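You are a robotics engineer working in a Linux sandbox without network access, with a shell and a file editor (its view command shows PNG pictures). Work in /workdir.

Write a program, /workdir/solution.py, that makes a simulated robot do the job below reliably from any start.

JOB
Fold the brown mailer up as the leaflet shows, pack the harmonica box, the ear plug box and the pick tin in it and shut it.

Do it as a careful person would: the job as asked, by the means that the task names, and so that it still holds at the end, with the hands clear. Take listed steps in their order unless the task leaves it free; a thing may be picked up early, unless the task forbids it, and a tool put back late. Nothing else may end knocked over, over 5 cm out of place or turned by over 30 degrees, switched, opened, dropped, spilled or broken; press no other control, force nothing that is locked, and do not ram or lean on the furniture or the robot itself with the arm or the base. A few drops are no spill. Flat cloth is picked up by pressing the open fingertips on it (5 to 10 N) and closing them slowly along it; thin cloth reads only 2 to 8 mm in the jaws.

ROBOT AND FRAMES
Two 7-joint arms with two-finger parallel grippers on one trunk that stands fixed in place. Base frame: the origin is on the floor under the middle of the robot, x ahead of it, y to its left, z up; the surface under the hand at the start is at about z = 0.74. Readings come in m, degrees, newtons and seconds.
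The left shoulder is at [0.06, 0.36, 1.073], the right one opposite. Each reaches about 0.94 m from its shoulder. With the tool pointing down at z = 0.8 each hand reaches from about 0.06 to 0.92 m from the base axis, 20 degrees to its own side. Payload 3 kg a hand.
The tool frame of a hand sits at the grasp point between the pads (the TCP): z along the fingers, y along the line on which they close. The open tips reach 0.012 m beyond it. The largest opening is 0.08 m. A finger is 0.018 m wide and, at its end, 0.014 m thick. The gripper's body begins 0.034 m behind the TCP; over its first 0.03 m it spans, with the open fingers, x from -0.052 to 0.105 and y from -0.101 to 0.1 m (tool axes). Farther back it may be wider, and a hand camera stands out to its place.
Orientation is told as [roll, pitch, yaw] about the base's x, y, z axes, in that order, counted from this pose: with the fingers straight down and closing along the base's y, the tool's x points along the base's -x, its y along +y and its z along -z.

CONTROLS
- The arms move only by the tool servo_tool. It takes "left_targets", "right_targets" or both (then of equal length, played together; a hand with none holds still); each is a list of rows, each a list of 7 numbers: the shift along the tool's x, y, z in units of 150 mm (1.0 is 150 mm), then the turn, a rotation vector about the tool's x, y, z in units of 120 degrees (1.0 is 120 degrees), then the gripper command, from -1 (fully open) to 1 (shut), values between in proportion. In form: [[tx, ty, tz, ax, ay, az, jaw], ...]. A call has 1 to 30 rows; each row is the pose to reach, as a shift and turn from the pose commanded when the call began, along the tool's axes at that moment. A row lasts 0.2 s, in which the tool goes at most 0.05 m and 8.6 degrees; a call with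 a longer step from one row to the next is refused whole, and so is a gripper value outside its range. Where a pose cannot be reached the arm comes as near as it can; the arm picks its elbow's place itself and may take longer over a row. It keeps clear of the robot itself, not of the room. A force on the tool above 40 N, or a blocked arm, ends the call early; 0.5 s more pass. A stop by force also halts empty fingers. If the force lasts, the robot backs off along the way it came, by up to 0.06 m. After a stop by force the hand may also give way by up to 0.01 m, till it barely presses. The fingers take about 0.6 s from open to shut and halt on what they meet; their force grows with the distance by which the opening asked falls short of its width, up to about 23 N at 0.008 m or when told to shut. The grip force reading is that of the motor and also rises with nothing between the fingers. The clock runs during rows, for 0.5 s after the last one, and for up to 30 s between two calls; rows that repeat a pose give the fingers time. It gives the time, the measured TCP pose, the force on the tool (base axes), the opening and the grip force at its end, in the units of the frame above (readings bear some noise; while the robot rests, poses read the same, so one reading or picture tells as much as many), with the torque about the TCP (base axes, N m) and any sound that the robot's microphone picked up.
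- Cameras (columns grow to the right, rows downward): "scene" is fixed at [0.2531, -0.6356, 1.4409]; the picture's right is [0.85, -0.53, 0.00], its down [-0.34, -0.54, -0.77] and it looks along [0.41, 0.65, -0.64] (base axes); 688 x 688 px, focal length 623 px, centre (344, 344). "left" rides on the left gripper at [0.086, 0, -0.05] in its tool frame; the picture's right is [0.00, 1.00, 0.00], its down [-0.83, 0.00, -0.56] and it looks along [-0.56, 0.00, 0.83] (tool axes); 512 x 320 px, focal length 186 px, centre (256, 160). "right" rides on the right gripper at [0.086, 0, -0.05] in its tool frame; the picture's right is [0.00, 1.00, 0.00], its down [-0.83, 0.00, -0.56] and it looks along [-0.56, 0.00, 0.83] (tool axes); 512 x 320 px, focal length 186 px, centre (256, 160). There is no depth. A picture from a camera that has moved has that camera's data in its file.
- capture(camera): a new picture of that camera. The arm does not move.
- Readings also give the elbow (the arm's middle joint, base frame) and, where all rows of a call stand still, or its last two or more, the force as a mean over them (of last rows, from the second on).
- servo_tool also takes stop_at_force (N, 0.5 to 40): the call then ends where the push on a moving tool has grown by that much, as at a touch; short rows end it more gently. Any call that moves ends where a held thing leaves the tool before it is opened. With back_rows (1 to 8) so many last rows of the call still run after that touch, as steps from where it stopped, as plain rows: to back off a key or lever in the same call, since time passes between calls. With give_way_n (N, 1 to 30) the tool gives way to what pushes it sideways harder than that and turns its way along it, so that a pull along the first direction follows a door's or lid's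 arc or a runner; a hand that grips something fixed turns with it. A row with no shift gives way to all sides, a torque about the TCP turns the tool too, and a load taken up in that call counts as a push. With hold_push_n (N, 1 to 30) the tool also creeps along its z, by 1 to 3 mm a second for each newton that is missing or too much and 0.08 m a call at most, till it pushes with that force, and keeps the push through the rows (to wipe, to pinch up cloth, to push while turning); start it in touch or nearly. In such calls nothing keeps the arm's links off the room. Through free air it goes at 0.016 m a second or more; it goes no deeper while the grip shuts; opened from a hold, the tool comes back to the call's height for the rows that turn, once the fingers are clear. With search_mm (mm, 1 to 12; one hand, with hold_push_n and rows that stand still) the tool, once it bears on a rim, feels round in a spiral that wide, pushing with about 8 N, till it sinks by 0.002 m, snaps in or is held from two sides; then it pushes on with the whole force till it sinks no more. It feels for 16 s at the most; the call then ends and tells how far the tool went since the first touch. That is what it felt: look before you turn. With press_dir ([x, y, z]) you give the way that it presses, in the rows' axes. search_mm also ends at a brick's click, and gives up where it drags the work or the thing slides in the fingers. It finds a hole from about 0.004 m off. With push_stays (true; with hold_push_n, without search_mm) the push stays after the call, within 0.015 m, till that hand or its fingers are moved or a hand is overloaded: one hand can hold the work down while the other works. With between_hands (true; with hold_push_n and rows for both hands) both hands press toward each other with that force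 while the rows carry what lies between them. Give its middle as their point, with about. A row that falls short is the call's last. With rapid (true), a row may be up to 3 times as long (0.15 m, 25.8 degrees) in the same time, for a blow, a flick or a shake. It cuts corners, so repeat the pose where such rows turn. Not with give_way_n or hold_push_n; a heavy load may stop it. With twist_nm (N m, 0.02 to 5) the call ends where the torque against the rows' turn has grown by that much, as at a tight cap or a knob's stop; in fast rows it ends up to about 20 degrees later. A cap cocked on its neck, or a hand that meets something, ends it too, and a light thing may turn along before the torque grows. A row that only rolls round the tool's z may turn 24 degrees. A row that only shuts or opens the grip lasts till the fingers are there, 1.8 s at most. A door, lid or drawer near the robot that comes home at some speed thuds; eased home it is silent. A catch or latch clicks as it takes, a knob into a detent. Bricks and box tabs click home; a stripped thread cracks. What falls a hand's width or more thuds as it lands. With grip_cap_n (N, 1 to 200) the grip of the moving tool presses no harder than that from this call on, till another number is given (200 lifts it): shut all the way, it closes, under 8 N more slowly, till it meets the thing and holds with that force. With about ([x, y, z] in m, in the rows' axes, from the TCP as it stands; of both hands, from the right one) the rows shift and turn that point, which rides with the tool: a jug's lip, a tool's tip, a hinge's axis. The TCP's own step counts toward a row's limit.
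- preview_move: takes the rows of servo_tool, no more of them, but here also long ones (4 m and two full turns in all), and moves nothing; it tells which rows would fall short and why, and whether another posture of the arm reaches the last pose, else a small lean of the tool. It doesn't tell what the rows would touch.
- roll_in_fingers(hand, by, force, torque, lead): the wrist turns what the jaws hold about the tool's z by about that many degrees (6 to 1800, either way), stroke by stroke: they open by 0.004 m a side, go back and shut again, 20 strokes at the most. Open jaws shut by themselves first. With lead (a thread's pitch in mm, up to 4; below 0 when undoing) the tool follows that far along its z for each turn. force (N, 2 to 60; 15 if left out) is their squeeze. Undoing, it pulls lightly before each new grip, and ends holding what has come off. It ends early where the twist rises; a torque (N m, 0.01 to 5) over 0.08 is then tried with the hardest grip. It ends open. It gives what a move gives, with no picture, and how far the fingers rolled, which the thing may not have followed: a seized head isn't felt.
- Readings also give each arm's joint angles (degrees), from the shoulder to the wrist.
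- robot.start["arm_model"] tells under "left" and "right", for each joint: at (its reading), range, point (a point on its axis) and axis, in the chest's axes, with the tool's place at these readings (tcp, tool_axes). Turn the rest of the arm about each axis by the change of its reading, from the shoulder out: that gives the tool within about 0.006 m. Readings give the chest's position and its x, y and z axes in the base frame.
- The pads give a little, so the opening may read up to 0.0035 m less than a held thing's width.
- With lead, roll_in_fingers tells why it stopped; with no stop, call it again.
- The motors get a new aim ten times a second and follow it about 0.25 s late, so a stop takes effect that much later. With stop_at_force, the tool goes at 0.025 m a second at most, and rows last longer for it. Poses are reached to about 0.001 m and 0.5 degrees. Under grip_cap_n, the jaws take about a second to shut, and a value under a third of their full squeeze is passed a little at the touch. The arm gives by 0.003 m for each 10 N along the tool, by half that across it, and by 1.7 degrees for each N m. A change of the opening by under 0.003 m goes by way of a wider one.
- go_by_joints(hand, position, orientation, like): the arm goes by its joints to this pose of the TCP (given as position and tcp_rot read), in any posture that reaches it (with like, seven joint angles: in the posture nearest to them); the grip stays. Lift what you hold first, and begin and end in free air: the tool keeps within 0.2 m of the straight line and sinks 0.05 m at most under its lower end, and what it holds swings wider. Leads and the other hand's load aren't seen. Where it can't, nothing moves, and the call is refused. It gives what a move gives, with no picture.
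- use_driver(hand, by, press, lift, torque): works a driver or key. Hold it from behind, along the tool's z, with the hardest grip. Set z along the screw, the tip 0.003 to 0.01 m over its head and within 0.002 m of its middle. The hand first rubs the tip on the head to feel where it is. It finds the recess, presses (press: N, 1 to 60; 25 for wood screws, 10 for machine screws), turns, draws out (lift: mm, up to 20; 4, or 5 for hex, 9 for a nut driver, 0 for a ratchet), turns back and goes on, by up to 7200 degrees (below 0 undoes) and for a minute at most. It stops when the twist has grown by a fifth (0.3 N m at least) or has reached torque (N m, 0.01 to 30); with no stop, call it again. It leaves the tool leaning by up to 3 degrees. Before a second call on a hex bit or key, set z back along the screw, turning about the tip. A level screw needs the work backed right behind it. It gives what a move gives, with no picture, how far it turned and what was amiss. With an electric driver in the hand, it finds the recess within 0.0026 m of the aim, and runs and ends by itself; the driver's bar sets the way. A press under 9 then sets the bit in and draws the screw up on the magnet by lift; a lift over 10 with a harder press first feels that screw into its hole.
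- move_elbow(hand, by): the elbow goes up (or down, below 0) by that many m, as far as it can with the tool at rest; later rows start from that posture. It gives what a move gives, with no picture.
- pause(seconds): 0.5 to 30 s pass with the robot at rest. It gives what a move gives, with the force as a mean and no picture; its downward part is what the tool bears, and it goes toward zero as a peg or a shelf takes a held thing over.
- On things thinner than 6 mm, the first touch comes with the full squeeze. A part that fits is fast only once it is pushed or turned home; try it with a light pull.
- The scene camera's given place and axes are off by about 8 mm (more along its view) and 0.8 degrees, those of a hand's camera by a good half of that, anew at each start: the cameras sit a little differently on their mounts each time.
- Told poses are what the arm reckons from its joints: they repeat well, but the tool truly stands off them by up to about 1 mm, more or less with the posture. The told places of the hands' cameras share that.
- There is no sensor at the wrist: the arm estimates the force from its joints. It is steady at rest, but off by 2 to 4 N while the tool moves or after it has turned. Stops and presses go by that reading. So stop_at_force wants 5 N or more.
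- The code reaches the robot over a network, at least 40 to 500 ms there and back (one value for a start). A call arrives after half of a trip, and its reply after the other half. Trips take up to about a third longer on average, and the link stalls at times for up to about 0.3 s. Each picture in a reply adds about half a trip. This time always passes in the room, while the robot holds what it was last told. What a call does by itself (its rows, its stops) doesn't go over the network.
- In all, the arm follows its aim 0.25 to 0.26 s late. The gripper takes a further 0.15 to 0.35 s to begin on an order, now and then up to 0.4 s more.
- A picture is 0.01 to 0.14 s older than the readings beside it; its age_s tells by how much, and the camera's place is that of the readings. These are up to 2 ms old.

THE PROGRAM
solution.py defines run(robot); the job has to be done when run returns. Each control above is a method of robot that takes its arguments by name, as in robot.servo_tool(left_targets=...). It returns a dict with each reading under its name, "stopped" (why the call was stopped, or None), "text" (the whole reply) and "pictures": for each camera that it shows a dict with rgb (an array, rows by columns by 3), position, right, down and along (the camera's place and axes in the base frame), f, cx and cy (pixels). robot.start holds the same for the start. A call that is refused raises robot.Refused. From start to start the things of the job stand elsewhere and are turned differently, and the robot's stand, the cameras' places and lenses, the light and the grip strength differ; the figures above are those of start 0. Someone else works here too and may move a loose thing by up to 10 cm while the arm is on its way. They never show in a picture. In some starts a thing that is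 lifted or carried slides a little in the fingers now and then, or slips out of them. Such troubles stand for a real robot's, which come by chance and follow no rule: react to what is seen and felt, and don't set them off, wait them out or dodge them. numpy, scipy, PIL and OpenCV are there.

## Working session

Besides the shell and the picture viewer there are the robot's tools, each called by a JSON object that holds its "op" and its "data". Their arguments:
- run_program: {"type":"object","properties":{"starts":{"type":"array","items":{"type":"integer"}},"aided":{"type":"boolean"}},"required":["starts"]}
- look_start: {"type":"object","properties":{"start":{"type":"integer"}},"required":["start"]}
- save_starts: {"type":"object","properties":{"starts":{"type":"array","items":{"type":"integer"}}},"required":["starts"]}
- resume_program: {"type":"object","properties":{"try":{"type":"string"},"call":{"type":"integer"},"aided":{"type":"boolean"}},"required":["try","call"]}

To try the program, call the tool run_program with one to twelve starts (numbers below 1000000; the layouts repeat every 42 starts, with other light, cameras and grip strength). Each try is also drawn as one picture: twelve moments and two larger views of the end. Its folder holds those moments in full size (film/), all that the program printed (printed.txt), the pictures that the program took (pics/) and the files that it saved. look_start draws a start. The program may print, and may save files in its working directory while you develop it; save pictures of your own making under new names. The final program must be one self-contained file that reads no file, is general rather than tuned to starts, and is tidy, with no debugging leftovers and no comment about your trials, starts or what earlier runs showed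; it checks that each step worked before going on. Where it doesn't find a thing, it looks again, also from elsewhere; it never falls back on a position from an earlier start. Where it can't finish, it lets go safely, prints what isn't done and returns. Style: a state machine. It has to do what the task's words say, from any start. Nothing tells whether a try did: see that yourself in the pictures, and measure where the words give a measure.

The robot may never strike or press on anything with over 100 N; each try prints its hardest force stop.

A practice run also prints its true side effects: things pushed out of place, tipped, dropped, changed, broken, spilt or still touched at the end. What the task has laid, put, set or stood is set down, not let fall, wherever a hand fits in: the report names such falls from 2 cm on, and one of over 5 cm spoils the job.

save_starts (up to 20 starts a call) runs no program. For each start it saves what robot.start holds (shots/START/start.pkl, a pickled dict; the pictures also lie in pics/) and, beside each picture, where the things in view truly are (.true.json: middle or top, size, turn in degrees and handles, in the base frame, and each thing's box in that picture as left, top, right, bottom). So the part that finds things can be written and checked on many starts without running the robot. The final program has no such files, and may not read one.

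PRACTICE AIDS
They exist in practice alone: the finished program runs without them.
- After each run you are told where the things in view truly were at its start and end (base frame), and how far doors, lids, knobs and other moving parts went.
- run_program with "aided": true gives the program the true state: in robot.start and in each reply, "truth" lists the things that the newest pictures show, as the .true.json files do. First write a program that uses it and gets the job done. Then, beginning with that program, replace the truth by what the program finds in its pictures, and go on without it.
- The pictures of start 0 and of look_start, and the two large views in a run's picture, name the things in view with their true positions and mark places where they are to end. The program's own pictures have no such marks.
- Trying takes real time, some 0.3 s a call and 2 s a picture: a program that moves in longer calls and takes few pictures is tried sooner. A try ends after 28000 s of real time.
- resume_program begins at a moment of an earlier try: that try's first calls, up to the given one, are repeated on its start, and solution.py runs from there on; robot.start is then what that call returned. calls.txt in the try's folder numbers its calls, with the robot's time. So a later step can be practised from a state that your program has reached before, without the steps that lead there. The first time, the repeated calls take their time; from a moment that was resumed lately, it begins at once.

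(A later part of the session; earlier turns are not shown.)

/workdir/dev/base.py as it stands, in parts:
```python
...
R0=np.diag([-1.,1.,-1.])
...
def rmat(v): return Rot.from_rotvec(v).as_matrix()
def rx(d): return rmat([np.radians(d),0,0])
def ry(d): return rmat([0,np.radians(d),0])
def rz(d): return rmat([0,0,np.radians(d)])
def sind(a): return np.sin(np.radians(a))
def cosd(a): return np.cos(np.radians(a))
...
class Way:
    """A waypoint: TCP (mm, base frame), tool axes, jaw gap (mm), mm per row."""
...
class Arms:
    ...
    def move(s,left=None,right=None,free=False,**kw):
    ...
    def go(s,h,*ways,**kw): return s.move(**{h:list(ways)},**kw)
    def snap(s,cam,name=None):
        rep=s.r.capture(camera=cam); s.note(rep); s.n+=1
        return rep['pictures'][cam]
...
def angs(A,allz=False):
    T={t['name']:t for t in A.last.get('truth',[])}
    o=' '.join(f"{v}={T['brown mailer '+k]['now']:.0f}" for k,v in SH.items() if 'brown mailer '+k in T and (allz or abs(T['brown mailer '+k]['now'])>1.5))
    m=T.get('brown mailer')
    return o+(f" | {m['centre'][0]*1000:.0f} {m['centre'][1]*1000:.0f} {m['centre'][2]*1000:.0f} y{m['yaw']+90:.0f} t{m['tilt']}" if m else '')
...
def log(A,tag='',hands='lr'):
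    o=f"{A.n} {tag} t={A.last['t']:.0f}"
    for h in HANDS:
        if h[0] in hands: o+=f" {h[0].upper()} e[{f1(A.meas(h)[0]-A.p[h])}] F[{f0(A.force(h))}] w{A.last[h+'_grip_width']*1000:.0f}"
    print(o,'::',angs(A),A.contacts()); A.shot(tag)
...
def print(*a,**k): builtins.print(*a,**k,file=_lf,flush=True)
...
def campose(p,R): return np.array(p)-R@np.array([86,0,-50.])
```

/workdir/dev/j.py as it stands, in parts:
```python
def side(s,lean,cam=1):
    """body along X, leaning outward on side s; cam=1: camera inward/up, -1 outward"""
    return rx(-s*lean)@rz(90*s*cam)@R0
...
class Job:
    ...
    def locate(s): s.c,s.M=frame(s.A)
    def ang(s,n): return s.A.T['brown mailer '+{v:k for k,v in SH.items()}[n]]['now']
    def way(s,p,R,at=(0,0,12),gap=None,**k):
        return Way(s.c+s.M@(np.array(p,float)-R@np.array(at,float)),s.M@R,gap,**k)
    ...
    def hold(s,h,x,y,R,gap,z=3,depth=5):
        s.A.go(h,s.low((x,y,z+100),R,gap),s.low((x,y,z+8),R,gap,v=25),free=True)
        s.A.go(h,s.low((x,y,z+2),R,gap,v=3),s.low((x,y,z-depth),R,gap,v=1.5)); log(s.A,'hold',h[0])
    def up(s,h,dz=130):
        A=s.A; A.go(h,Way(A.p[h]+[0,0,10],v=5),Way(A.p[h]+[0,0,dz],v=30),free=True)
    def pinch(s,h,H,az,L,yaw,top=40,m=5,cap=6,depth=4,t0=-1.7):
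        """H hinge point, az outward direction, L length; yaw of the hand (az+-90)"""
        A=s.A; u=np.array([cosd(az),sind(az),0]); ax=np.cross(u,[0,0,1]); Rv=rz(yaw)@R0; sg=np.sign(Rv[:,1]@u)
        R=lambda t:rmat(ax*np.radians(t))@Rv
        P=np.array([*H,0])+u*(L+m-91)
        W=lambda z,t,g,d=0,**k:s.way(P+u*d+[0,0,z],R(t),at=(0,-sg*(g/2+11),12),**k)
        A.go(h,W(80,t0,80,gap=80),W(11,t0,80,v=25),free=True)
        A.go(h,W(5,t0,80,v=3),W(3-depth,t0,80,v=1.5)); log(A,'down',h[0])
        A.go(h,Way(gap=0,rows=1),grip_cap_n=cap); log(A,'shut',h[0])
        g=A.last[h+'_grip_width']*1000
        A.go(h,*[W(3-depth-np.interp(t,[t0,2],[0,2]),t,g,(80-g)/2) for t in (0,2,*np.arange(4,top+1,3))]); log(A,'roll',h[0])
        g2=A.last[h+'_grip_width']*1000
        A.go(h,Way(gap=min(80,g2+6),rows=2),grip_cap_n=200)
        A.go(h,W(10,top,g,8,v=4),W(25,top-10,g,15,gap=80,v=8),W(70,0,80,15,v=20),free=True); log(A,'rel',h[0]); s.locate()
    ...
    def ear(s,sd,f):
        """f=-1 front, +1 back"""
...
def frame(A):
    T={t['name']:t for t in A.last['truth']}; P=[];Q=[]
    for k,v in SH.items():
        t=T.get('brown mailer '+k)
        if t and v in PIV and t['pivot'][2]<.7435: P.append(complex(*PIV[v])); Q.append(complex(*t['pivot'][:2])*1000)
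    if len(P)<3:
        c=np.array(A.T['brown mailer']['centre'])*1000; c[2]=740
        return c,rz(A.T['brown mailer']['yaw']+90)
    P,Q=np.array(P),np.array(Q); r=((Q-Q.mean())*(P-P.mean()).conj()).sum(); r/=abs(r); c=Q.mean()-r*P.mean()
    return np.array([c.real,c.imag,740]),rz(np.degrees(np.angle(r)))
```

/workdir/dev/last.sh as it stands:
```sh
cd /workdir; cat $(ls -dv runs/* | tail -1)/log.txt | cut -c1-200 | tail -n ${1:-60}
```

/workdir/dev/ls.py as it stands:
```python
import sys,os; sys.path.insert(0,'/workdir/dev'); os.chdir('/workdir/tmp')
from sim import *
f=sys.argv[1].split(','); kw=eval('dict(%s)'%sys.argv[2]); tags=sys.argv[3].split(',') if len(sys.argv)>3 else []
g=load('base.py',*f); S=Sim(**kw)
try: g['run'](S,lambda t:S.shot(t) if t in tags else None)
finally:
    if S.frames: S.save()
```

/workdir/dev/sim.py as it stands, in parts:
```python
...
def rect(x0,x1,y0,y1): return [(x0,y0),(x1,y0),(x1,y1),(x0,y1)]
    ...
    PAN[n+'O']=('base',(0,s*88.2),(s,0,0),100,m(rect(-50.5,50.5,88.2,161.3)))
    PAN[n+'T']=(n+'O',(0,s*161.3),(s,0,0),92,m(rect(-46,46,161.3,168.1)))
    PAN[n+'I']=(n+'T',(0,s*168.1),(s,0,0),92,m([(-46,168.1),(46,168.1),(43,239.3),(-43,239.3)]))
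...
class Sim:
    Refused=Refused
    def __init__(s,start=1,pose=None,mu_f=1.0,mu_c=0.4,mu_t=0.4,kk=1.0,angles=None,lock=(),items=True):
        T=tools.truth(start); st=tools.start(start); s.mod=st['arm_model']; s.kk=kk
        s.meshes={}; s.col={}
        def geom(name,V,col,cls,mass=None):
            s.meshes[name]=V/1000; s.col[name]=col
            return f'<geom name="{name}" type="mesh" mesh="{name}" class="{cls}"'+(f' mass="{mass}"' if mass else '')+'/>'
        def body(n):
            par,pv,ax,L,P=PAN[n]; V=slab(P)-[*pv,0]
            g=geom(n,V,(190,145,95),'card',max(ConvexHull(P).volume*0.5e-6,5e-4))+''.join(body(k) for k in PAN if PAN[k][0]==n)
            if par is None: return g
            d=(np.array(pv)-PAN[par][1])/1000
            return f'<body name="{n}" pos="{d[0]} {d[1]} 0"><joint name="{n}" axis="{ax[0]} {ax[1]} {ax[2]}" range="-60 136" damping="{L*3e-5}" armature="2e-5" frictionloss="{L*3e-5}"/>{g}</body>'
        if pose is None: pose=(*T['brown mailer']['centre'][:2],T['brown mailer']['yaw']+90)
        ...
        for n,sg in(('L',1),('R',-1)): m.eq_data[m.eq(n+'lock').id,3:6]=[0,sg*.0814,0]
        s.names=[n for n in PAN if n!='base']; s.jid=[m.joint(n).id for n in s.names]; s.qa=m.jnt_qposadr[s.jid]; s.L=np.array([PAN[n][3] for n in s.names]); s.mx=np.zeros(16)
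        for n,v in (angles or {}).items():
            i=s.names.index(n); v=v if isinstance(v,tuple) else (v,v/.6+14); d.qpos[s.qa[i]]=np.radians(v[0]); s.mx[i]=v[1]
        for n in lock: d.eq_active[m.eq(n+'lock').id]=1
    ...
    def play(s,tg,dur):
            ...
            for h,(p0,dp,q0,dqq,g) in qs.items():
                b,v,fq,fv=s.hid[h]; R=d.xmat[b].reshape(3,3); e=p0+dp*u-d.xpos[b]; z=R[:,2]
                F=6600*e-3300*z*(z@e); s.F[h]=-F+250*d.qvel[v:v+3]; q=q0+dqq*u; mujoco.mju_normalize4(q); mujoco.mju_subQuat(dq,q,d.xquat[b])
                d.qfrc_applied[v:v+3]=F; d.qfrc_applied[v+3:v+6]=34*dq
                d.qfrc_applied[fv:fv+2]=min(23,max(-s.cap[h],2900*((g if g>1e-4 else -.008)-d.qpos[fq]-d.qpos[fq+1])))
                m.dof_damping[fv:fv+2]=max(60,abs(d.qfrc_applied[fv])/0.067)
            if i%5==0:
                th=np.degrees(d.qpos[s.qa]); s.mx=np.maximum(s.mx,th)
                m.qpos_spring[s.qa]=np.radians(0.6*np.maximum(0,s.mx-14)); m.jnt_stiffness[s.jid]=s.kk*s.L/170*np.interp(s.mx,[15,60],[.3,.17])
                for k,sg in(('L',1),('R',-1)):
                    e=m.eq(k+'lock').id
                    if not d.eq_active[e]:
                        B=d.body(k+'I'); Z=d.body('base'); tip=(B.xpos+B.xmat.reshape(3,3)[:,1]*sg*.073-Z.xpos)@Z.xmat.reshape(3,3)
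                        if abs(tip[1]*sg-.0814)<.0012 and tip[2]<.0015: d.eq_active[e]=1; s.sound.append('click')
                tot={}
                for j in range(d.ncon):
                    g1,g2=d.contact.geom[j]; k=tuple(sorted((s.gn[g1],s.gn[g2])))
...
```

{"op": "run_program", "data": {"starts": [7], "aided": true}}

```text
start 7: the program ran to its end; ended at 131 s after 65 calls; force stops 9, the hardest at 43 N; side effects: none; picture: runs/017_start7/film.png
truly, at the start (base frame, m): brown mailer middle [0.61, 0.136, 0.741], turned -91.0 degrees; harmonica box middle [0.559, -0.185, 0.751], turned -11.0 degrees; brown mailer inside top [0.614, 0.136, 0.743], turned -91.0 degrees; ear plug box middle [0.47, -0.102, 0.749], turned 80.0 degrees; pick tin middle [0.672, -0.17, 0.748], turned -82.0 degrees; brown mailer left front ear middle [0.527, 0.243, 0.741], turned to -0.0 degrees (shut 90.0, open 0.0); folded blue baby shirt middle [0.595, -0.345, 0.77], turned -89.0 degrees; brown mailer left outer wall middle [0.612, 0.261, 0.741], turned to -0.0 degrees (shut 90.0, open 0.0); brown mailer front wall middle [0.525, 0.137, 0.741], turned to -0.0 degrees (shut 90.0, open 0.0); brown mailer left wall top middle [0.612, 0.301, 0.741], turned to 0.0 degrees (shut 90.0, open 0.0); folded grey baby shirt middle [0.603, -0.342, 0.75], turned -91.0 degrees; mailer leaflet middle [0.825, -0.285, 0.873], turned -89.0 degrees; brown mailer left inner wall middle [0.612, 0.34, 0.741], turned to 0.0 degrees (shut 90.0, open 0.0); brown mailer left back ear middle [0.695, 0.242, 0.741], turned to 0.0 degrees (shut 90.0, open 0.0); brown mailer back wall middle [0.696, 0.135, 0.741], turned to -0.0 degrees (shut 90.0, open 0.0); brown mailer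 right inner wall middle [0.609, -0.068, 0.741], turned to 0.0 degrees (shut 90.0, open 0.0)
truly, at the end (base frame, m): brown mailer middle [0.63, 0.128, 0.742], turned -92.0 degrees; harmonica box middle [0.559, -0.185, 0.751], turned -11.0 degrees; brown mailer inside top [0.634, 0.128, 0.743], turned -92.0 degrees; ear plug box middle [0.47, -0.102, 0.749], turned 80.0 degrees; pick tin middle [0.672, -0.17, 0.748], turned -82.0 degrees; brown mailer front wall middle [0.545, 0.131, 0.742], turned to 0.0 degrees (shut 90.0, open 0.0); brown mailer back wall middle [0.716, 0.124, 0.741], turned to 0.0 degrees (shut 90.0, open 0.0); brown mailer left outer wall middle [0.636, 0.253, 0.742], turned to 0.0 degrees (shut 90.0, open 0.0); brown mailer left front ear middle [0.551, 0.238, 0.742], turned to 0.1 degrees (shut 90.0, open 0.0); brown mailer left back ear middle [0.719, 0.231, 0.742], turned to 0.1 degrees (shut 90.0, open 0.0); brown mailer right outer wall middle [0.625, 0.003, 0.742], turned to 0.0 degrees (shut 90.0, open 0.0); brown mailer right front ear middle [0.542, 0.025, 0.742], turned to 0.0 degrees (shut 90.0, open 0.0); brown mailer right back ear middle [0.71, 0.018, 0.742], turned to 0.0 degrees (shut 90.0, open 0.0); brown mailer left wall top middle [0.637, 0.293, 0.742], turned to 0.0 degrees (shut 90.0, open 0.0); brown mailer lid middle [0.8, 0.121, 0.742], turned to 0.0 degrees (shut 90.0, open 0.0); brown mailer right wall top middle [0.623, -0.037, 0.742], turned to 0.0 degrees (shut 90.0, open 0.0)
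truly, parts that move: brown mailer left front ear turns from 90 (shut) to 0 (open) degrees: -0 at the start, -0 to 0.1 on the way, 0.1 at the end; brown mailer left outer wall turns from 90 (shut) to 0 (open) degrees: -0 at the start, -0 to 0.1 on the way, 0 at the end; brown mailer front wall turns from 90 (shut) to 0 (open) degrees: -0 at the start, -0 to 0.1 on the way, 0 at the end; brown mailer left wall top turns from 90 (shut) to 0 (open) degrees: 0 at the start, 0 to 0 on the way, 0 at the end; brown mailer left inner wall turns from 90 (shut) to 0 (open) degrees: 0 at the start, 0 to 0 on the way, 0 at the end; brown mailer left back ear turns from 90 (shut) to 0 (open) degrees: 0 at the start, 0 to 0.1 on the way, 0.1 at the end; brown mailer back wall turns from 90 (shut) to 0 (open) degrees: -0 at the start, -0 to -0 on the way, 0 at the end; brown mailer right inner wall turns from 90 (shut) to 0 (open) degrees: 0 at the start, 0 to 0 on the way, 0 at the end
```

```bash
/workdir/dev/last.sh 30
```

```text
NOTE 6 ['stopped in row 4 (left hand): the force on the tool passed its limit at 40 N (the readings']
NOTE 7 ['stopped in row 8 (left hand): the force on the tool passed its limit at 40 N (the readings']
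NOTE 8 ['stopped in row 5 (left hand): the force on the tool passed its limit at 43 N (the readings']
table N=10 | d[-0 -0] F[6 -2 12] e[4.4 0.1 4.3] | d[-0 -0] F[1 -1 0] e[0.0 0.0 0.0] | d[-0 -0] F[1 1 0] e[0.0 0.0 0.0] | d[-0 -0] F[1 4 0] e[0.0 0.0 0.0]
open N=10 | d[-14 -1] F[4 0 7] e[2.4 -0.3 4.2] | d[4 -1] F[-5 -1 10] e[-0.4 -0.4 3.9] | d[6 10] F[-2 -5 9] e[0.3 -1.8 4.1] | d[7 -2] F[-1 5 11] e[1.6 1.7 4.1]
NOTE 20 ['stopped in row 8 (left hand): the force on the tool passed its limit at 40 N (the readings']
NOTE 22 ['stopped in row 5 (left hand): the force on the tool passed its limit at 40 N (the readings']
shut N=10 | d[-21 -0] F[5 1 7] e[2.3 -0.2 4.1] | d[0 -0] F[-1 0 0] e[0.0 0.0 0.0] | d[3 18] F[-4 -5 10] e[0.7 -2.0 4.0] | d[3 14] F[-1 0 -2] e[0.0 0.0 0.0]
NOTE 27 ['stopped in row 3 (left hand): the force on the tool passed its limit at 40 N (the readings']
open light N=5 | d[-12 -0] F[1 0 7] e[0.7 -0.1 2.1] | d[-12 -0] F[-3 -0 2] e[0.0 0.0 0.0] | d[-3 6] F[-5 -2 3] e[1.1 -0.2 2.0] | d[-2 -3] F[-2 2 6] e[0.9 -0.1 2.0]
NOTE 34 ['stopped in row 3 (left hand): the force on the tool passed its limit at 40 N (the readings']
NOTE 35 ['stopped in row 4 (left hand): the force on the tool passed its limit at 40 N (the readings']
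open fast N=8 | d[-11 0] F[5 1 6] e[2.7 0.7 4.0] | d[-9 -1] F[-1 -0 -1] e[0.0 0.0 0.0] | d[-5 2] F[-0 0 -1] e[0.0 0.0 0.0] | d[-1 -2] F[-5 3 8] e[-0.1 -1.6 4.1]
NOTE 41 ['stopped in row 10 (left hand): the force on the tool passed its limit at 40 N (the reading']
open slow N=6 | d[-19 0] F[2 0 7] e[2.3 -0.5 4.1] | d[-11 -1] F[-2 0 1] e[0.0 0.0 0.0] | d[-1 9] F[-4 -3 11] e[0.2 -1.7 4.1] | d[1 -4] F[-2 5 12] e[1.8 0.9 3.8]
tilt y N=8 | d[-19 0] F[1 1 8] e[2.6 -0.1 4.2] | d[3 -1] F[-4 1 11] e[0.7 -0.9 4.1] | d[5 17] F[0 -4 9] e[1.3 -2.5 4.1] | d[5 -0] F[3 4 10] e[2.0 1.0 4.0]
tilt x N=8 | d[-18 -1] F[3 -1 7] e[2.5 -0.3 3.2] | d[2 -4] F[-4 -2 7] e[0.1 -0.0 3.1] | d[3 13] F[-1 -5 7] e[0.7 -1.1 2.8] | d[5 -7] F[-1 3 6] e[0.9 1.7 2.9]
tilt y45 N=6 | d[-17 0] F[4 2 8] e[2.0 0.6 2.5] | d[2 -3] F[-2 1 7] e[-0.4 0.1 2.5] | d[3 19] F[2 -1 6] e[0.1 -1.1 2.7] | d[3 -3] F[3 5 7] e[0.4 1.1 2.5]
```

```bash
cd /workdir
python3 - <<'EOF'
s=open('dev/sim.py').read()
s=s.replace("mu_f=1.0,mu_c=0.4,mu_t=0.4","mu_f=0.6,mu_c=0.5,mu_t=0.55")
s=s.replace("m.qpos_spring[s.qa]=np.radians(0.6*np.maximum(0,s.mx-14)); m.jnt_stiffness[s.jid]=s.kk*s.L/170*np.interp(s.mx,[15,60],[.3,.17])",
"rg=14+.41*np.maximum(0,s.mx-14); s.rest=np.clip(s.rest,th-rg,th+rg); m.qpos_spring[s.qa]=np.radians(s.rest); m.jnt_stiffness[s.jid]=s.kk*s.L/170*np.interp(s.mx,[14,64,90,150],[.13,.104,.094,.085])/np.radians(rg)")
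s=s.replace("s.mx=np.zeros(16)\n","s.mx=np.zeros(16); s.rest=np.zeros(16)\n").replace("s.mx[i]=v[1]","s.mx[i]=v[1]; s.rest[i]=.59*max(0,v[1]-14)")
s=s.replace('range="-60 136"','range="-60 {138 if n in ("FW","BW") else 152}"').replace("(s,0,0),92,m(rect(-46","(s,0,0),101,m(rect(-46").replace('frictionloss="{L*3e-5}"','frictionloss="{L*1e-5}"')
open('dev/sim.py','w').write(s)
EOF
cat > dev/e9.py <<'EOF'
class Job(Job):
    def pinch(s,h,H,az,L,yaw,top=40,cap=9,depth=4.5,t0=-2.2,hov=.6):
        A=s.A; u=np.array([cosd(az),sind(az),0]); ax=np.cross(u,[0,0,1]); Rv=rz(yaw)@R0; sg=np.sign(Rv[:,1]@u)
        R=lambda t:rmat(ax*np.radians(t))@Rv
        P=np.array([*H,0])+u*(L-93.5)
        W=lambda z,t,g,d=0,**k:s.way(P+u*(d-2)+[0,0,z],R(t),at=(0,-sg*(g/2+13.5),12),**k)
        A.go(h,W(60,t0,80,8,gap=80),W(11,t0,80,8,v=25),free=True)
        A.go(h,W(6,t0,80,8,v=3),W(3.5+hov,t0,80,8,v=1),W(3.5+hov,t0,80,v=2),W(3.5-depth,t0,80,v=1.2))
        A.go(h,Way(gap=0,rows=1),grip_cap_n=cap)
        g=A.last[h+'_grip_width']*1000
        A.go(h,*[W(3.5-depth-np.interp(t,[t0,2],[0,1.5]),t,g,(80-g)/2) for t in (.5,*np.arange(4,top+1,3))])
        g2=A.last[h+'_grip_width']*1000; print(f' g {g:.1f} {g2:.1f}',angs(A))
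        A.go(h,Way(gap=min(80,g2+6),rows=2),grip_cap_n=200)
        A.go(h,W(10,top,g,8,v=4),W(25,max(0,top-10),g,15,gap=80,v=8),W(50,0,80,15,v=20),free=True); s.locate()
        return g2>62
    def front(s,h='left',y=0,top=128):
        A=s.A; Rv=rz(-90)@R0; sg=np.sign(-Rv[0,1])
        def G(a,r,d,g,**k): return s.way((-49-r*cosd(a)-1.5*sind(a),y,1.5+r*sind(a)-1.5*cosd(a)),ry(d-90)@Rv,at=(0,sg*g/2,12),gap=g,**k)
        L=lambda x,z,**k:s.way((x,y,z),ry(-35)@Rv,at=(0,sg*53.5,12),gap=80,**k)
        A.go(h,L(-145,40),L(-145,5,v=15),free=True)
        A.go(h,L(-140,1.5,v=3),L(-126,1.5,v=3)); log(A,'under',h[0])
        A.go(h,*[G(a,r,d,g,v=6) for a,r,d,g in ((15,62,55,74),(25,58,55,60),(35,54,55,45),(45,52,55,30),(52,50,55,15),(55,50,55,3))],Way(gap=0,rows=3)); log(A,'grip',h[0])
        for a in (90,top,45,80):
            a0=s.ang('FW'); A.go(h,*[Way(w.p,w.R) for w in [G(b,50,b,3) for b in np.linspace(a0,a,8)]]); log(A,f'fw{a}',h[0])
        A.go(h,Way(gap=50,rows=3)); s.up(h,60); log(A,'rel',h[0]); s.locate()
    def squeeze(s):
        A=s.A
        def both(*pts,**kw): return A.move(**{h:[s.way((0,sd*y,z),side(sd,l,-1),at=(-8.7,0,12),gap=0,v=v) for y,z,l,v in pts] for h,sd in(('left',1),('right',-1))},**kw)
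        both((252,100,0,40),(252,8,0,25),free=True)
        both((252,3,0,3),(252,.7,0,1),(241.3,.7,0,2)); log(A,'touch')
        both((240.3,4,0,2),(239,15,0,4),(236,30,0,5)); log(A,'lift')
        arc=lambda a:(88.2+150*cosd(a),150*sind(a)-a/10,a/4,12)
        both(*[arc(a) for a in (20,30,40,50)]); log(A,'50')
        both(*[arc(a) for a in (60,70,80,88)]); log(A,'88')
        both((91,102,35,10)); log(A,'slide')
        both(*[(88.2-27*sind(b)+1.5*cosd(b),74.6+27*cosd(b)+1.5*sind(b),35,4) for b in (15,30,45,60)]); log(A,'b60')
        both(*[(88.2-30*sind(b)+1.5*cosd(b),74.6+30*cosd(b)+1.5*sind(b),35,4) for b in (75,90,100)]); log(A,'b100')
        both((65,100,35,10),(110,130,35,15),(200,170,20,25)); log(A,'rel')
    def roll(s,sd,x=0):
        A=s.A; h='left' if sd>0 else 'right'
        def pt(a,b,r):
            d=lambda t:np.array([cosd(t),sind(t)])
            return np.array([88.2,1.5])+73.1*d(a)+6.8*d(a+min(b,90))+r*d(a+b)-1.5*d(a+b+90)
        def L(q,lean,dz=0,**k): return s.way((x,sd*q[0],q[1]),rx(-sd*lean)@R0,at=(0,-sd*53,12-dz),gap=80,**k)
        A.go(h,L((175,160),0),L((175,105),0,v=25),free=True)
        A.go(h,*[L(pt(a,b,50),0,v=8) for a,b in ((45,50),(60,55),(75,60),(88,65),(90,80))]); log(A,'up',h[0])
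        def G(y,z,g,**k): return s.way((x,sd*y,z),R0,at=(0,sd*g/2,12),gap=g,**k)
        A.go(h,*[L(pt(90,b,52),0,v=6) for b in (95,105,115)]); log(A,'over',h[0])
        A.go(h,*[G(y,z,g,rows=2) for y,z,g in ((112,52,66),(102,50,56),(92,48,46),(90,44,42),(90,40,38),(90,37,32))]); log(A,'down',h[0])
        for g in (26,20,16,13,10): A.go(h,G(89.7,37,g,rows=2)); log(A,f'g{g}',h[0])
        A.go(h,Way(gap=0,rows=2)); log(A,'pinch',h[0])
        A.go(h,Way(gap=30,rows=3)); log(A,'open',h[0]); s.up(h); log(A,'up',h[0])
def run(robot,shot=None):
    J=Job(robot); A=J.A
    if shot: A.shot=shot
    Rd=ry(30)@R0
    def look(): A.go('left',Way(campose(J.c+J.M@[-60,0,260],Rd),Rd),free=True); A.snap('left'); print(angs(A,True))
    A.go('right',Way([450,-250,1050],R0,0)); look(); J.locate()
    if not shot:
      for kw in (dict(),dict(cap=6),dict(cap=12),dict(t0=-1.7),dict(t0=-2.7),dict(depth=3)):
        print(kw,end=''); J.pinch('left',(-49,25),180,74,-90,top=10,**kw)
    for i in range(4):
        if J.pinch('left',(-49,25),180,74,-90): break
    J.front(y=25); A.go('left',J.way((0,200,180),R0))
    J.hold("right",0,-145,side(-1,22,-1),55); J.ear(1,-1); J.locate(); J.up('right')
    J.hold("left",0,145,side(1,22,-1),55); J.ear(-1,-1); J.locate(); J.up('left')
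    look(); J.squeeze(); J.locate()
    A.go('right',J.way((60,-60,200),side(-1,20,-1))); J.hold('right',85,-50,side(-1,20,-1),50)
    J.roll(1); A.snap('scene')
EOF
python3 dev/ls.py j.py,e9.py start=7 grip,fw128,b100,over 2>&1 | cut -c1-230; cat dev/base.py dev/j.py dev/e9.py > solution.py
```

```text
Traceback (most recent call last):
  File "/workdir/dev/ls.py", line 5, in <module>
    try: g['run'](S,lambda t:S.shot(t) if t in tags else None)
         ~~~~~~~~^^^^^^^^^^^^^^^^^^^^^^^^^^^^^^^^^^^^^^^^^^^^^
  File "sol", line 245, in run
  File "sol", line 118, in __init__
  File "sol", line 119, in locate
  File "sol", line 186, in frame
KeyError: 'pivot'
```

```bash
cd /workdir && sed -i "s/if t and v in PIV and t\['pivot'\]/if t and v in PIV and 'pivot' in t and t['pivot']/" dev/j.py && python3 dev/ls.py j.py,e9.py start=7 grip,fw128,b100,over 2>&1 | cut -c1-230; cat dev/base.py dev/j.py dev/e9.py > solution.py
```

```text
FW=0 BW=-0 LID=-0 TF=-0 LFE=0 LBE=0 RFE=-0 RBE=0 LO=0 LT=-0 LI=0 RO=-0 RT=-0 RI=0 LW=0 RW=0 | 610 136 741 y-1 t0
 g 75.7 -1.4 FW=10 | 616 136 741 y-1 t0
 g 72.8 60.4 FW=52 | 626 135 741 y-1 t0
 g 42.6 29.4 FW=84 | 616 136 742 y-1 t1
 g 42.5 29.3 FW=84 | 629 135 742 y-1 t1
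29 under t=54 L e[-0.1 -0.0 -0.0] F[0 -0 -0] w80 :: FW=40 | 652 135 741 y-2 t0 FW~l.tipm:16 l.tipm~table:20 base~l.tipp:19 FW~l.tipp:21 FW~l.rootm:15 FW~l.body:11 base~l.body:10 BW~l.body:7
30 grip t=57 L e[-0.1 0.0 0.5] F[0 0 2] w2 :: FW=55 | 653 135 741 y-2 t0 FW~l.tipm:25 FW~l.tipp:26
31 fw90 t=58 L e[-0.1 -0.0 0.2] F[0 0 1] w3 :: FW=90 | 652 135 741 y-2 t0 FW~l.tipp:29 FW~l.tipm:29
32 fw128 t=60 L e[-0.0 -0.0 0.1] F[0 0 1] w2 :: FW=127 | 653 135 742 y-2 t1 FW~l.tipp:30 FW~l.tipm:30
33 fw45 t=64 L e[0.0 -0.0 -0.1] F[1 -0 -0] w2 :: FW=46 | 649 133 744 y-2 t1 FW~l.tipp:33 FW~l.tipm:30 left~UNREACH:39
34 fw80 t=66 L e[-0.0 -0.0 -0.1] F[-0 0 -0] w3 :: FW=77 BW=2 | 651 134 746 y-2 t3 left~UNREACH:31 FW~l.tipp:33 FW~l.tipm:34
36 rel t=68 L e[-0.0 -0.0 -0.1] F[-0 0 0] w50 :: FW=66 | 651 134 741 y-2 t0 FW~l.tipp:23 FW~l.tipm:23
39 hold t=76 R e[0.0 -0.5 4.7] F[0 2 17] w55 :: FW=66 | 651 134 741 y-2 t0 RO~r.tipp:10 RO~r.tipm:8
41 ear90 t=84 L e[-0.0 0.3 0.0] F[-0 1 0] w-2 :: FW=77 LFE=85 | 652 134 741 y-2 t0 RO~r.tipp:10 RO~r.tipm:10 LFE~l.tipm:2
42 ear135 t=85 L e[0.2 0.4 0.1] F[1 1 1] w-2 :: FW=62 LFE=149 | 652 134 741 y-2 t0 LFE~l.tipm:1 RO~r.tipp:10 RO~r.tipm:9 LFE~l.tipp:2
43 rel t=88 L e[0.0 -0.0 -0.0] F[0 0 0] w-2 :: FW=66 LFE=80 | 652 134 741 y-2 t0 LFE~l.tipp:2 RO~r.tipp:9 RO~r.tipm:10
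46 hold t=97 L e[0.0 0.6 4.7] F[-0 -2 17] w55 :: FW=66 LFE=80 | 652 134 741 y-2 t0 RO~r.tipp:9 RO~r.tipm:7 LO~l.tipp:10 LO~l.tipm:10
49 ear90 t=107 R e[-0.1 -0.2 0.1] F[-0 -1 0] w-2 :: FW=77 LFE=80 RFE=85 | 653 134 741 y-2 t0 LO~l.tipp:10 LO~l.tipm:10 RFE~r.tipp:2
50 ear135 t=109 R e[0.2 -0.5 0.2] F[1 -1 1] w-2 :: FW=62 LFE=80 RFE=149 | 652 134 741 y-2 t0 RFE~r.tipp:1 LO~l.tipp:9 LO~l.tipm:9 RFE~r.tipm:2
51 rel t=112 R e[-0.0 -0.0 -0.0] F[-0 -0 0] w-2 :: FW=66 LFE=80 RFE=80 | 652 134 741 y-2 t0 RFE~r.tipm:2 LO~l.tipp:10 LO~l.tipm:9
FW=66 BW=-0 LID=-0 TF=-0 LFE=80 LBE=0 RFE=79 RBE=0 LO=0 LT=-0 LI=-0 RO=0 RT=-0 RI=-0 LW=0 RW=0 | 652 134 741 y-2 t0
56 touch t=125 L e[-0.0 -0.0 0.0] F[-0 -0 0] w-2 R e[-0.0 0.0 0.0] F[0 0 0] w-2 :: FW=66 LFE=80 RFE=79 | 652 134 741 y-2 t0 LO~l.tipp:7 LO~l.tipm:9
57 lift t=127 L e[0.0 -0.0 0.0] F[-0 -0 0] w-2 R e[-0.0 0.0 0.0] F[0 0 0] w-2 :: FW=66 LFE=80 RFE=79 | 652 134 741 y-2 t0 
58 50 t=129 L e[-0.0 0.1 -0.0] F[0 0 0] w-2 R e[-0.0 -0.0 -0.0] F[-0 -0 0] w-2 :: FW=66 LFE=80 RFE=79 | 652 134 741 y-2 t0 
59 88 t=132 L e[0.0 0.0 0.0] F[-0 -0 -0] w-2 R e[0.0 -0.0 0.0] F[0 0 -0] w-2 :: FW=66 LFE=80 RFE=79 | 652 134 741 y-2 t0 
60 slide t=133 L e[-0.1 0.0 -0.0] F[-0 -0 -0] w-2 R e[-0.0 0.0 0.1] F[0 0 -0] w-2 :: FW=66 LFE=80 RFE=79 | 652 134 741 y-2 t0 
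61 b60 t=135 L e[-0.0 0.0 -0.0] F[-0 -0 -0] w-2 R e[-0.1 -0.0 -0.0] F[0 0 -0] w-2 :: FW=66 LFE=80 RFE=79 | 652 134 741 y-2 t0 
62 b100 t=137 L e[0.0 -0.0 -0.0] F[-0 -0 -0] w-2 R e[0.0 0.0 -0.0] F[0 0 -0] w-2 :: FW=66 LFE=80 RFE=79 | 652 134 741 y-2 t0 
63 rel t=139 L e[0.0 -0.0 -0.0] F[0 0 0] w-2 R e[0.0 0.0 -0.0] F[-0 -0 0] w-2 :: FW=66 LFE=80 RFE=79 | 652 134 741 y-2 t0 
66 hold t=144 R e[-0.1 -0.3 4.8] F[0 3 18] w50 :: FW=66 LFE=80 RFE=79 | 652 134 741 y-2 t0 base~r.tipp:5 BW~r.tipp:5 BW~r.tipm:3 LID~r.tipm:5
68 up t=152 L e[-0.0 0.0 -0.0] F[-0 -0 -0] w80 :: FW=66 LFE=80 RFE=79 | 652 134 741 y-2 t0 base~r.tipp:5 BW~r.tipp:5 BW~r.tipm:3 LID~r.tipm:5
69 over t=154 L e[-0.0 0.0 0.0] F[0 0 -0] w80 :: FW=66 LFE=80 RFE=79 | 652 134 741 y-2 t0 base~r.tipp:5 BW~r.tipp:5 BW~r.tipm:3 LID~r.tipm:5
70 down t=157 L e[-0.0 0.0 0.0] F[0 0 -0] w32 :: FW=66 LFE=80 RFE=79 | 652 134 741 y-2 t0 base~r.tipp:5 BW~r.tipp:5 BW~r.tipm:3 LID~r.tipm:5
71 g26 t=157 L e[-0.0 0.0 0.0] F[0 0 -0] w26 :: FW=66 LFE=80 RFE=79 | 652 134 741 y-2 t0 base~r.tipp:5 BW~r.tipp:5 BW~r.tipm:3 LID~r.tipm:5
72 g20 t=158 L e[-0.0 0.0 0.0] F[0 0 -0] w20 :: FW=66 LFE=80 RFE=79 | 652 134 741 y-2 t0 base~r.tipp:5 BW~r.tipp:5 BW~r.tipm:3 LID~r.tipm:5
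73 g16 t=159 L e[0.0 0.0 0.0] F[0 0 -0] w16 :: FW=66 LFE=80 RFE=79 | 652 134 741 y-2 t0 base~r.tipp:5 BW~r.tipp:5 BW~r.tipm:3 LID~r.tipm:5
74 g13 t=159 L e[-0.0 0.0 0.0] F[0 0 -0] w13 :: FW=66 LFE=80 RFE=79 | 652 134 741 y-2 t0 base~r.tipp:5 BW~r.tipp:5 BW~r.tipm:3 LID~r.tipm:5
75 g10 t=160 L e[0.0 0.0 0.0] F[0 0 -0] w10 :: FW=66 LFE=80 RFE=79 | 652 134 741 y-2 t0 base~r.tipp:5 BW~r.tipp:5 BW~r.tipm:3 LID~r.tipm:5
76 pinch t=161 L e[0.0 0.0 0.0] F[-0 -0 -0] w-2 :: FW=66 LFE=80 RFE=79 | 652 134 741 y-2 t0 base~r.tipp:5 BW~r.tipp:5 BW~r.tipm:3 LID~r.tipm:5
77 open t=162 L e[0.0 0.0 0.0] F[-0 -0 0] w30 :: FW=66 LFE=80 RFE=79 | 652 134 741 y-2 t0 base~r.tipp:5 BW~r.tipp:5 BW~r.tipm:3 LID~r.tipm:5
78 up t=163 L e[0.0 0.0 -0.1] F[-0 0 0] w30 :: FW=66 LFE=80 RFE=79 | 652 134 741 y-2 t0 base~r.tipp:5 BW~r.tipp:5 BW~r.tipm:3 LID~r.tipm:5
```

```bash
cd /workdir && python3 - <<'EOF'
s=open('dev/e9.py').read()
s=s.replace("cap=9,depth","cap=6,depth").replace("dict(cap=6),dict(cap=12)","dict(cap=4),dict(cap=9)").replace("(90,top,45,80)","(90,top,58,80)")
s=s.replace("at=(-8.7,0,12),gap=0,v=v)","at=(-8.7,0,12),gap=26,v=v)").replace("(241.3,.7","(238.3,.7").replace("(240.3,4,0,2),(239,15,0,4),(236,30,0,5)","(237.5,4,0,2),(236.5,15,0,4),(233,30,0,5)").replace("88.2+150*cosd(a),150*sind(a)-a/10","88.2+147*cosd(a),147*sind(a)-a/10")
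s=s.replace("    if not shot:\n","    if shot:\n        J.squeeze(); J.locate(); A.go('right',J.way((60,-60,200),side(-1,20,-1))); J.hold('right',40,-30,side(-1,0,-1),50); J.roll(1); return\n    if not shot:\n").replace("J.hold('right',85,-50,side(-1,20,-1),50)","J.hold('right',85,-50,side(-1,20,-1),50)")
s=s.replace("J.hold('right',40,-30,side(-1,0,-1),50)","J.hold('right',85,-50,side(-1,20,-1),50)")
open('dev/e9.py','w').write(s)
EOF
python3 dev/ls.py j.py,e9.py "start=7,angles=dict(FW=66,LFE=76,RFE=76)" b100,over 2>&1 | cut -c1-230 | sed 's/ e\[[^]]*\]//g; s/[A-Za-z]*~r.tip[pm]:[0-9]* //g'; cat dev/base.py dev/j.py dev/e9.py > solution.py
```

```text
FW=64 BW=-0 LID=-0 TF=-0 LFE=75 LBE=0 RFE=75 RBE=0 LO=0 LT=-0 LI=-0 RO=0 RT=-0 RI=-0 LW=0 RW=0 | 610 136 741 y-1 t0
5 touch t=9 L F[0 6 0] w26 R F[-0 -6 0] w26 :: FW=64 LFE=75 RFE=75 | 610 136 741 y-1 t0 LI~l.tipp:3 LI~l.tipm:3 RI~r.tipm:3
6 lift t=11 L F[0 4 1] w26 R F[-0 -4 1] w26 :: FW=64 LFE=75 RFE=75 LT=11 LI=12 RT=11 RI=12 | 610 136 741 y-1 t0 LI~l.tipp:6 LI~l.tipm:6 RI~r.tipm:6
7 50 t=14 L F[0 0 0] w26 R F[-0 -0 0] w26 :: FW=64 LFE=75 RFE=75 LI=5 RI=5 | 610 136 741 y-1 t0 LI~l.tipp:3 LI~l.tipm:3 RI~r.tipm:3
8 88 t=16 L F[-0 -0 -0] w26 R F[0 0 -0] w26 :: FW=64 LFE=75 RFE=75 LI=5 RI=5 | 610 136 741 y-1 t0 
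9 slide t=17 L F[-0 -0 -0] w26 R F[0 0 -0] w26 :: FW=64 LFE=75 RFE=75 LI=5 RI=5 | 610 136 741 y-1 t0 
10 b60 t=19 L F[-0 -0 -0] w26 R F[0 0 -0] w26 :: FW=64 LFE=75 RFE=75 LI=5 RI=5 | 610 136 741 y-1 t0 
11 b100 t=21 L F[-0 -0 -0] w26 R F[0 0 -0] w26 :: FW=64 LFE=75 RFE=75 LI=5 RI=5 | 610 136 741 y-1 t0 
12 rel t=23 L F[0 0 0] w26 R F[-0 -0 0] w26 :: FW=64 LFE=75 RFE=75 LI=5 RI=5 | 610 136 741 y-1 t0 
15 hold t=28 R F[0 3 18] w50 :: FW=64 LFE=75 RFE=75 LI=5 RI=5 | 610 136 741 y-1 t0 LID~r.tipm:4
17 up t=36 L F[-0 -0 -0] w80 :: FW=64 LFE=75 RFE=75 LI=5 RI=5 | 610 136 741 y-1 t0 LID~r.tipm:4
18 over t=38 L F[0 0 -0] w80 :: FW=64 LFE=75 RFE=75 LI=5 RI=5 | 610 136 741 y-1 t0 LID~r.tipm:4
19 down t=41 L F[0 0 -0] w32 :: FW=64 LFE=75 RFE=75 LI=5 RI=5 | 610 136 741 y-1 t0 LID~r.tipm:4
20 g26 t=41 L F[0 0 -0] w26 :: FW=64 LFE=75 RFE=75 LI=5 RI=5 | 610 136 741 y-1 t0 LID~r.tipm:4
21 g20 t=42 L F[0 0 0] w20 :: FW=64 LFE=75 RFE=75 LI=5 RI=5 | 610 136 741 y-1 t0 LID~r.tipm:4
22 g16 t=43 L F[0 0 0] w16 :: FW=64 LFE=75 RFE=75 LI=5 RI=5 | 610 136 741 y-1 t0 LID~r.tipm:4
23 g13 t=44 L F[0 0 0] w13 :: FW=64 LFE=75 RFE=75 LI=5 RI=5 | 610 136 741 y-1 t0 LID~r.tipm:4
24 g10 t=44 L F[0 0 0] w10 :: FW=64 LFE=75 RFE=75 LI=5 RI=5 | 610 136 741 y-1 t0 LID~r.tipm:4
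25 pinch t=45 L F[-0 -0 -0] w-2 :: FW=64 LFE=75 RFE=75 LI=5 RI=5 | 610 136 741 y-1 t0 LID~r.tipm:4
26 open t=46 L F[-0 -0 -0] w30 :: FW=64 LFE=75 RFE=75 LI=5 RI=5 | 610 136 741 y-1 t0 LID~r.tipm:4
27 up t=47 L F[-0 -0 0] w30 :: FW=64 LFE=75 RFE=75 LI=5 RI=5 | 610 136 741 y-1 t0 LID~r.tipm:4
```

```bash
cd /workdir && python3 - <<'EOF'
s=open('dev/e9.py').read()
s=s[:s.index("    def squeeze")]+'''def run(robot,shot=None):
    J=Job(robot); A=J.A
    if shot: A.shot=shot
    Rd=ry(30)@R0
    def look(): A.go('left',Way(campose(J.c+J.M@[-60,80,170],Rd),Rd),free=True); A.snap('left'); print(angs(A,True))
    A.go('right',Way([450,-250,1050],R0,0)); look(); J.locate()
    for kw in (dict(),dict(cap=4),dict(cap=9),dict(t0=-1.7),dict(t0=-2.7),dict(depth=3)):
        print(kw,end=''); J.pinch('left',(-49,25),180,74,-90,top=10,**kw)
    for i in range(4):
        J.pinch('left',(-49,25),180,74,-90)
        if J.ang('FW')>10: break
    J.front(y=25); A.go('left',J.way((0,200,180),R0))
    J.hold("right",0,-145,side(-1,22,-1),55); J.ear(1,-1); J.locate(); J.up('right',20)
    for i in range(4):
        J.pinch('left',(22,168.1),90,71.2,0)
        if J.ang('LI')+J.ang('LT')>7: break
    J.hold("right",0,-145,side(-1,22,-1),55); J.locate()
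    J.roll(1); A.snap('scene'); A.snap('left')
'''
s=s.replace("        A.go(h,Way(gap=50,rows=3)); s.up(h,60)","        A.go(h,Way(A.p[h]+[0,0,5]),Way(A.p[h]+[540-s.c[0],20,5],v=15),Way(A.p[h]+[540-s.c[0],20,0],v=2))\n        A.go(h,Way(gap=50,rows=3)); s.up(h,60)").replace("(90,top,58,80)","(90,top,60,80)").replace("ry(-35)@Rv","ry(-30)@Rv").replace(",55,74),(25,58,55,60),(35,54,55,45),(45,52,55,30),(52,50,55,15),(55,50,55,3)",",60,74),(25,58,60,60),(35,54,60,48),(45,52,60,34),(54,50,60,17),(60,50,60,3)")
open('dev/e10.py','w').write(s)
EOF
cat dev/base.py dev/j.py dev/e10.py > solution.py
```

```text
(no output)
```

{"op": "run_program", "data": {"starts": [7], "aided": true}}

```text
start 7: the program ran to its end; ended at 308 s after 116 calls; force stops 5, the hardest at 54 N; side effects: mailer right side is still touched; picture: runs/018_start7/film.png
truly, at the start (base frame, m): brown mailer middle [0.61, 0.136, 0.741], turned -91.0 degrees; harmonica box middle [0.559, -0.185, 0.751], turned -11.0 degrees; brown mailer inside top [0.614, 0.136, 0.743], turned -91.0 degrees; ear plug box middle [0.47, -0.102, 0.749], turned 80.0 degrees; pick tin middle [0.672, -0.17, 0.748], turned -82.0 degrees; brown mailer left front ear middle [0.527, 0.243, 0.741], turned to -0.0 degrees (shut 90.0, open 0.0); folded blue baby shirt middle [0.595, -0.345, 0.77], turned -89.0 degrees; brown mailer left outer wall middle [0.612, 0.261, 0.741], turned to -0.0 degrees (shut 90.0, open 0.0); brown mailer front wall middle [0.525, 0.137, 0.741], turned to -0.0 degrees (shut 90.0, open 0.0); brown mailer left wall top middle [0.612, 0.301, 0.741], turned to 0.0 degrees (shut 90.0, open 0.0); folded grey baby shirt middle [0.603, -0.342, 0.75], turned -91.0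 degrees; mailer leaflet middle [0.825, -0.285, 0.873], turned -89.0 degrees; brown mailer left inner wall middle [0.612, 0.34, 0.741], turned to 0.0 degrees (shut 90.0, open 0.0); brown mailer left back ear middle [0.695, 0.242, 0.741], turned to 0.0 degrees (shut 90.0, open 0.0); brown mailer back wall middle [0.696, 0.135, 0.741], turned to -0.0 degrees (shut 90.0, open 0.0); brown mailer right inner wall middle [0.609, -0.068, 0.741], turned to 0.0 degrees (shut 90.0, open 0.0)
truly, at the end (base frame, m): brown mailer middle [0.638, 0.1, 0.742], turned -96.0 degrees; harmonica box middle [0.559, -0.185, 0.751], turned -11.0 degrees; brown mailer inside top [0.642, 0.099, 0.743], turned -96.0 degrees; ear plug box middle [0.47, -0.102, 0.749], turned 80.0 degrees; pick tin middle [0.672, -0.171, 0.748], turned -82.0 degrees; brown mailer right wall top middle [0.621, -0.064, 0.742], turned to 1.6 degrees (shut 90.0, open 0.0); brown mailer right outer wall middle [0.625, -0.025, 0.741], turned to -0.1 degrees (shut 90.0, open 0.0); brown mailer right inner wall middle [0.617, -0.103, 0.743], turned to -0.0 degrees (shut 90.0, open 0.0); brown mailer right back ear middle [0.71, -0.015, 0.742], turned to 0.9 degrees (shut 90.0, open 0.0); brown mailer right front ear middle [0.543, 0.003, 0.742], turned to 0.9 degrees (shut 90.0, open 0.0); brown mailer left inner wall middle [0.649, 0.206, 0.819], turned to 92.8 degrees (shut 90.0, open 0.0); brown mailer left wall top middle [0.652, 0.236, 0.8], turned to 10.3 degrees (shut 90.0, open 0.0); brown mailer left outer wall middle [0.65, 0.211, 0.77], turned to 49.7 degrees (shut 90.0, open 0.0); brown mailer back wall middle [0.723, 0.091, 0.742], turned to -0.0 degrees (shut 90.0, open 0.0); brown mailer front wall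 middle [0.553, 0.109, 0.742], turned to 0.2 degrees (shut 90.0, open 0.0); brown mailer right lid wing middle [0.795, -0.021, 0.742], turned to 1.2 degrees (shut 90.0, open 0.0)
truly, parts that move: brown mailer left front ear turns from 90 (shut) to 0 (open) degrees: -0 at the start, -0 to 0.2 on the way, 0.2 at the end; brown mailer left outer wall turns from 90 (shut) to 0 (open) degrees: -0 at the start, -0.1 to 90.7 on the way, 49.7 at the end; brown mailer front wall turns from 90 (shut) to 0 (open) degrees: -0 at the start, -0 to 0.5 on the way, 0.2 at the end; brown mailer left wall top turns from 90 (shut) to 0 (open) degrees: 0 at the start, -0.2 to 25.6 on the way, 10.3 at the end; brown mailer left inner wall turns from 90 (shut) to 0 (open) degrees: 0 at the start, -0.3 to 154.7 on the way, 92.8 at the end; brown mailer left back ear turns from 90 (shut) to 0 (open) degrees: 0 at the start, 0 to 0.2 on the way, 0.2 at the end; brown mailer back wall turns from 90 (shut) to 0 (open) degrees: -0 at the start, -0 to 0.1 on the way, -0 at the end; brown mailer right inner wall turns from 90 (shut) to 0 (open) degrees: 0 at the start, 0 to 0 on the way, -0 at the end
```

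```bash
/workdir/dev/last.sh 50
```

```text
FW=-0 BW=-0 LID=-0 LFE=-0 LBE=0 RFE=-0 LO=-0 LT=0 LI=0 RO=-0 LW=0 | 610 136 741 y-1 t0
{} g 78.8 69.6  | 613 136 741 y0 t0
{'cap': 4} g 76.4 64.4  | 615 135 741 y0 t0
{'cap': 9}NOTE 19 ['stopped in row 4 (left hand): the force on the tool passed its limit at 40 N (the readings']
 g 67.6 65.6  | 626 134 741 y-1 t0
{'t0': -1.7} g 79.2 60.4  | 626 134 741 y-1 t0
{'t0': -2.7} g 79.6 61.2  | 628 133 741 y0 t0
{'depth': 3} g 71.2 59.2  | 634 132 742 y0 t0
 g 78.8 36.4  | 633 132 742 y0 t0
 g 79.2 37.6  | 631 131 742 y0 t0
 g 78.4 40.4  | 629 131 742 y0 t0
 g 78.8 39.6  | 626 131 742 y0 t0
65 under t=176 L e[-0.8 0.1 -0.2] F[-1 -5 5] w80 ::  | 626 131 742 y0 t0 
66 grip t=179 L e[-0.2 -0.4 -0.1] F[-0 -4 5] w0 ::  | 626 131 742 y0 t0 
NOTE 67 ['stopped in row 4 (left hand): the force on the tool passed its limit at 40 N (the readings']
67 fw90 t=180 L e[0.0 0.0 0.0] F[0 -5 5] w0 ::  | 626 131 742 y0 t0 
NOTE 68 ['stopped in row 2 (left hand): the force on the tool passed its limit at 48 N (the readings']
68 fw128 t=182 L e[0.0 0.0 0.0] F[3 -3 2] w0 ::  | 626 131 742 y0 t0 
NOTE 69 ['stopped in row 2 (left hand): the force on the tool passed its limit at 50 N (the readings']
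69 fw60 t=182 L e[0.0 0.0 0.0] F[2 -5 6] w0 ::  | 626 131 742 y0 t0 
NOTE 70 ['stopped in row 2 (left hand): the force on the tool passed its limit at 54 N (the readings']
70 fw80 t=184 L e[0.0 0.0 0.0] F[-3 -6 10] w0 ::  | 626 131 742 y0 t0 
73 rel t=190 L e[1.0 -0.1 0.6] F[-1 -4 3] w50 ::  | 626 131 742 y0 t0 
76 hold t=199 R e[-0.0 0.2 5.2] F[0 -2 12] w55 ::  | 626 132 741 y0 t0 
78 ear90 t=207 L e[2.4 0.6 3.7] F[-3 4 3] w0 ::  | 642 128 742 y-6 t0 
79 ear135 t=209 L e[2.5 -0.2 3.2] F[-2 3 4] w0 ::  | 641 128 742 y-5 t0 
80 rel t=212 L e[-0.7 1.0 4.0] F[-2 2 2] w0 ::  | 643 128 742 y-6 t0 
 g 72.0 43.6  | 640 123 742 y-6 t0
 g 69.6 54.8 LI=6 | 638 114 742 y-6 t0
 g 68.8 60.4 LT=12 LI=36 | 637 104 742 y-6 t0
101 hold t=276 R e[-0.0 0.4 5.2] F[-2 -4 13] w55 :: LI=12 | 637 100 742 y-6 t0 
103 lift t=284 L e[0.5 0.5 1.0] F[-2 -1 4] w80 :: LT=13 LI=67 | 638 99 741 y-6 t0 
104 up t=289 L e[0.4 0.3 1.0] F[-4 -0 4] w80 :: LO=84 LT=10 LI=80 | 638 99 742 y-6 t0 
105 over t=291 L e[0.6 0.2 0.9] F[-2 -4 4] w80 :: LO=87 LT=11 LI=111 | 638 99 741 y-6 t0 
106 down t=295 L e[0.8 0.3 0.9] F[-1 -3 4] w32 :: LO=89 LT=9 LI=140 | 638 99 742 y-6 t0 
107 g26 t=296 L e[0.4 -0.2 0.9] F[-1 -4 5] w26 :: LO=90 LT=8 LI=145 | 638 99 741 y-6 t0 
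108 g20 t=298 L e[0.8 0.5 1.1] F[-2 -4 5] w18 :: LO=91 LT=8 LI=154 | 638 99 741 y-6 t0 
109 g16 t=299 L e[0.6 -0.0 1.2] F[-2 -3 5] w16 :: LO=90 LT=11 LI=155 | 638 99 741 y-6 t0 
110 g13 t=301 L e[0.5 0.1 1.5] F[1 -1 3] w12 :: LO=90 LT=17 LI=154 | 638 100 742 y-6 t0 
111 g10 t=303 L e[0.5 0.5 1.0] F[1 -2 2] w10 :: LO=89 LT=20 LI=154 | 638 100 742 y-6 t0 
112 pinch t=304 L e[0.6 1.6 1.2] F[0 1 3] w6 :: LO=90 LT=26 LI=154 | 638 100 742 y-6 t0 
113 open t=306 L e[0.4 0.3 0.9] F[-2 -2 2] w30 :: LO=78 LT=14 LI=142 | 638 100 742 y-6 t0 
114 up t=307 L e[0.1 0.5 0.6] F[-1 -1 3] w30 :: LO=50 LT=10 LI=93 RT=2 | 638 100 742 y-6 t0 
```

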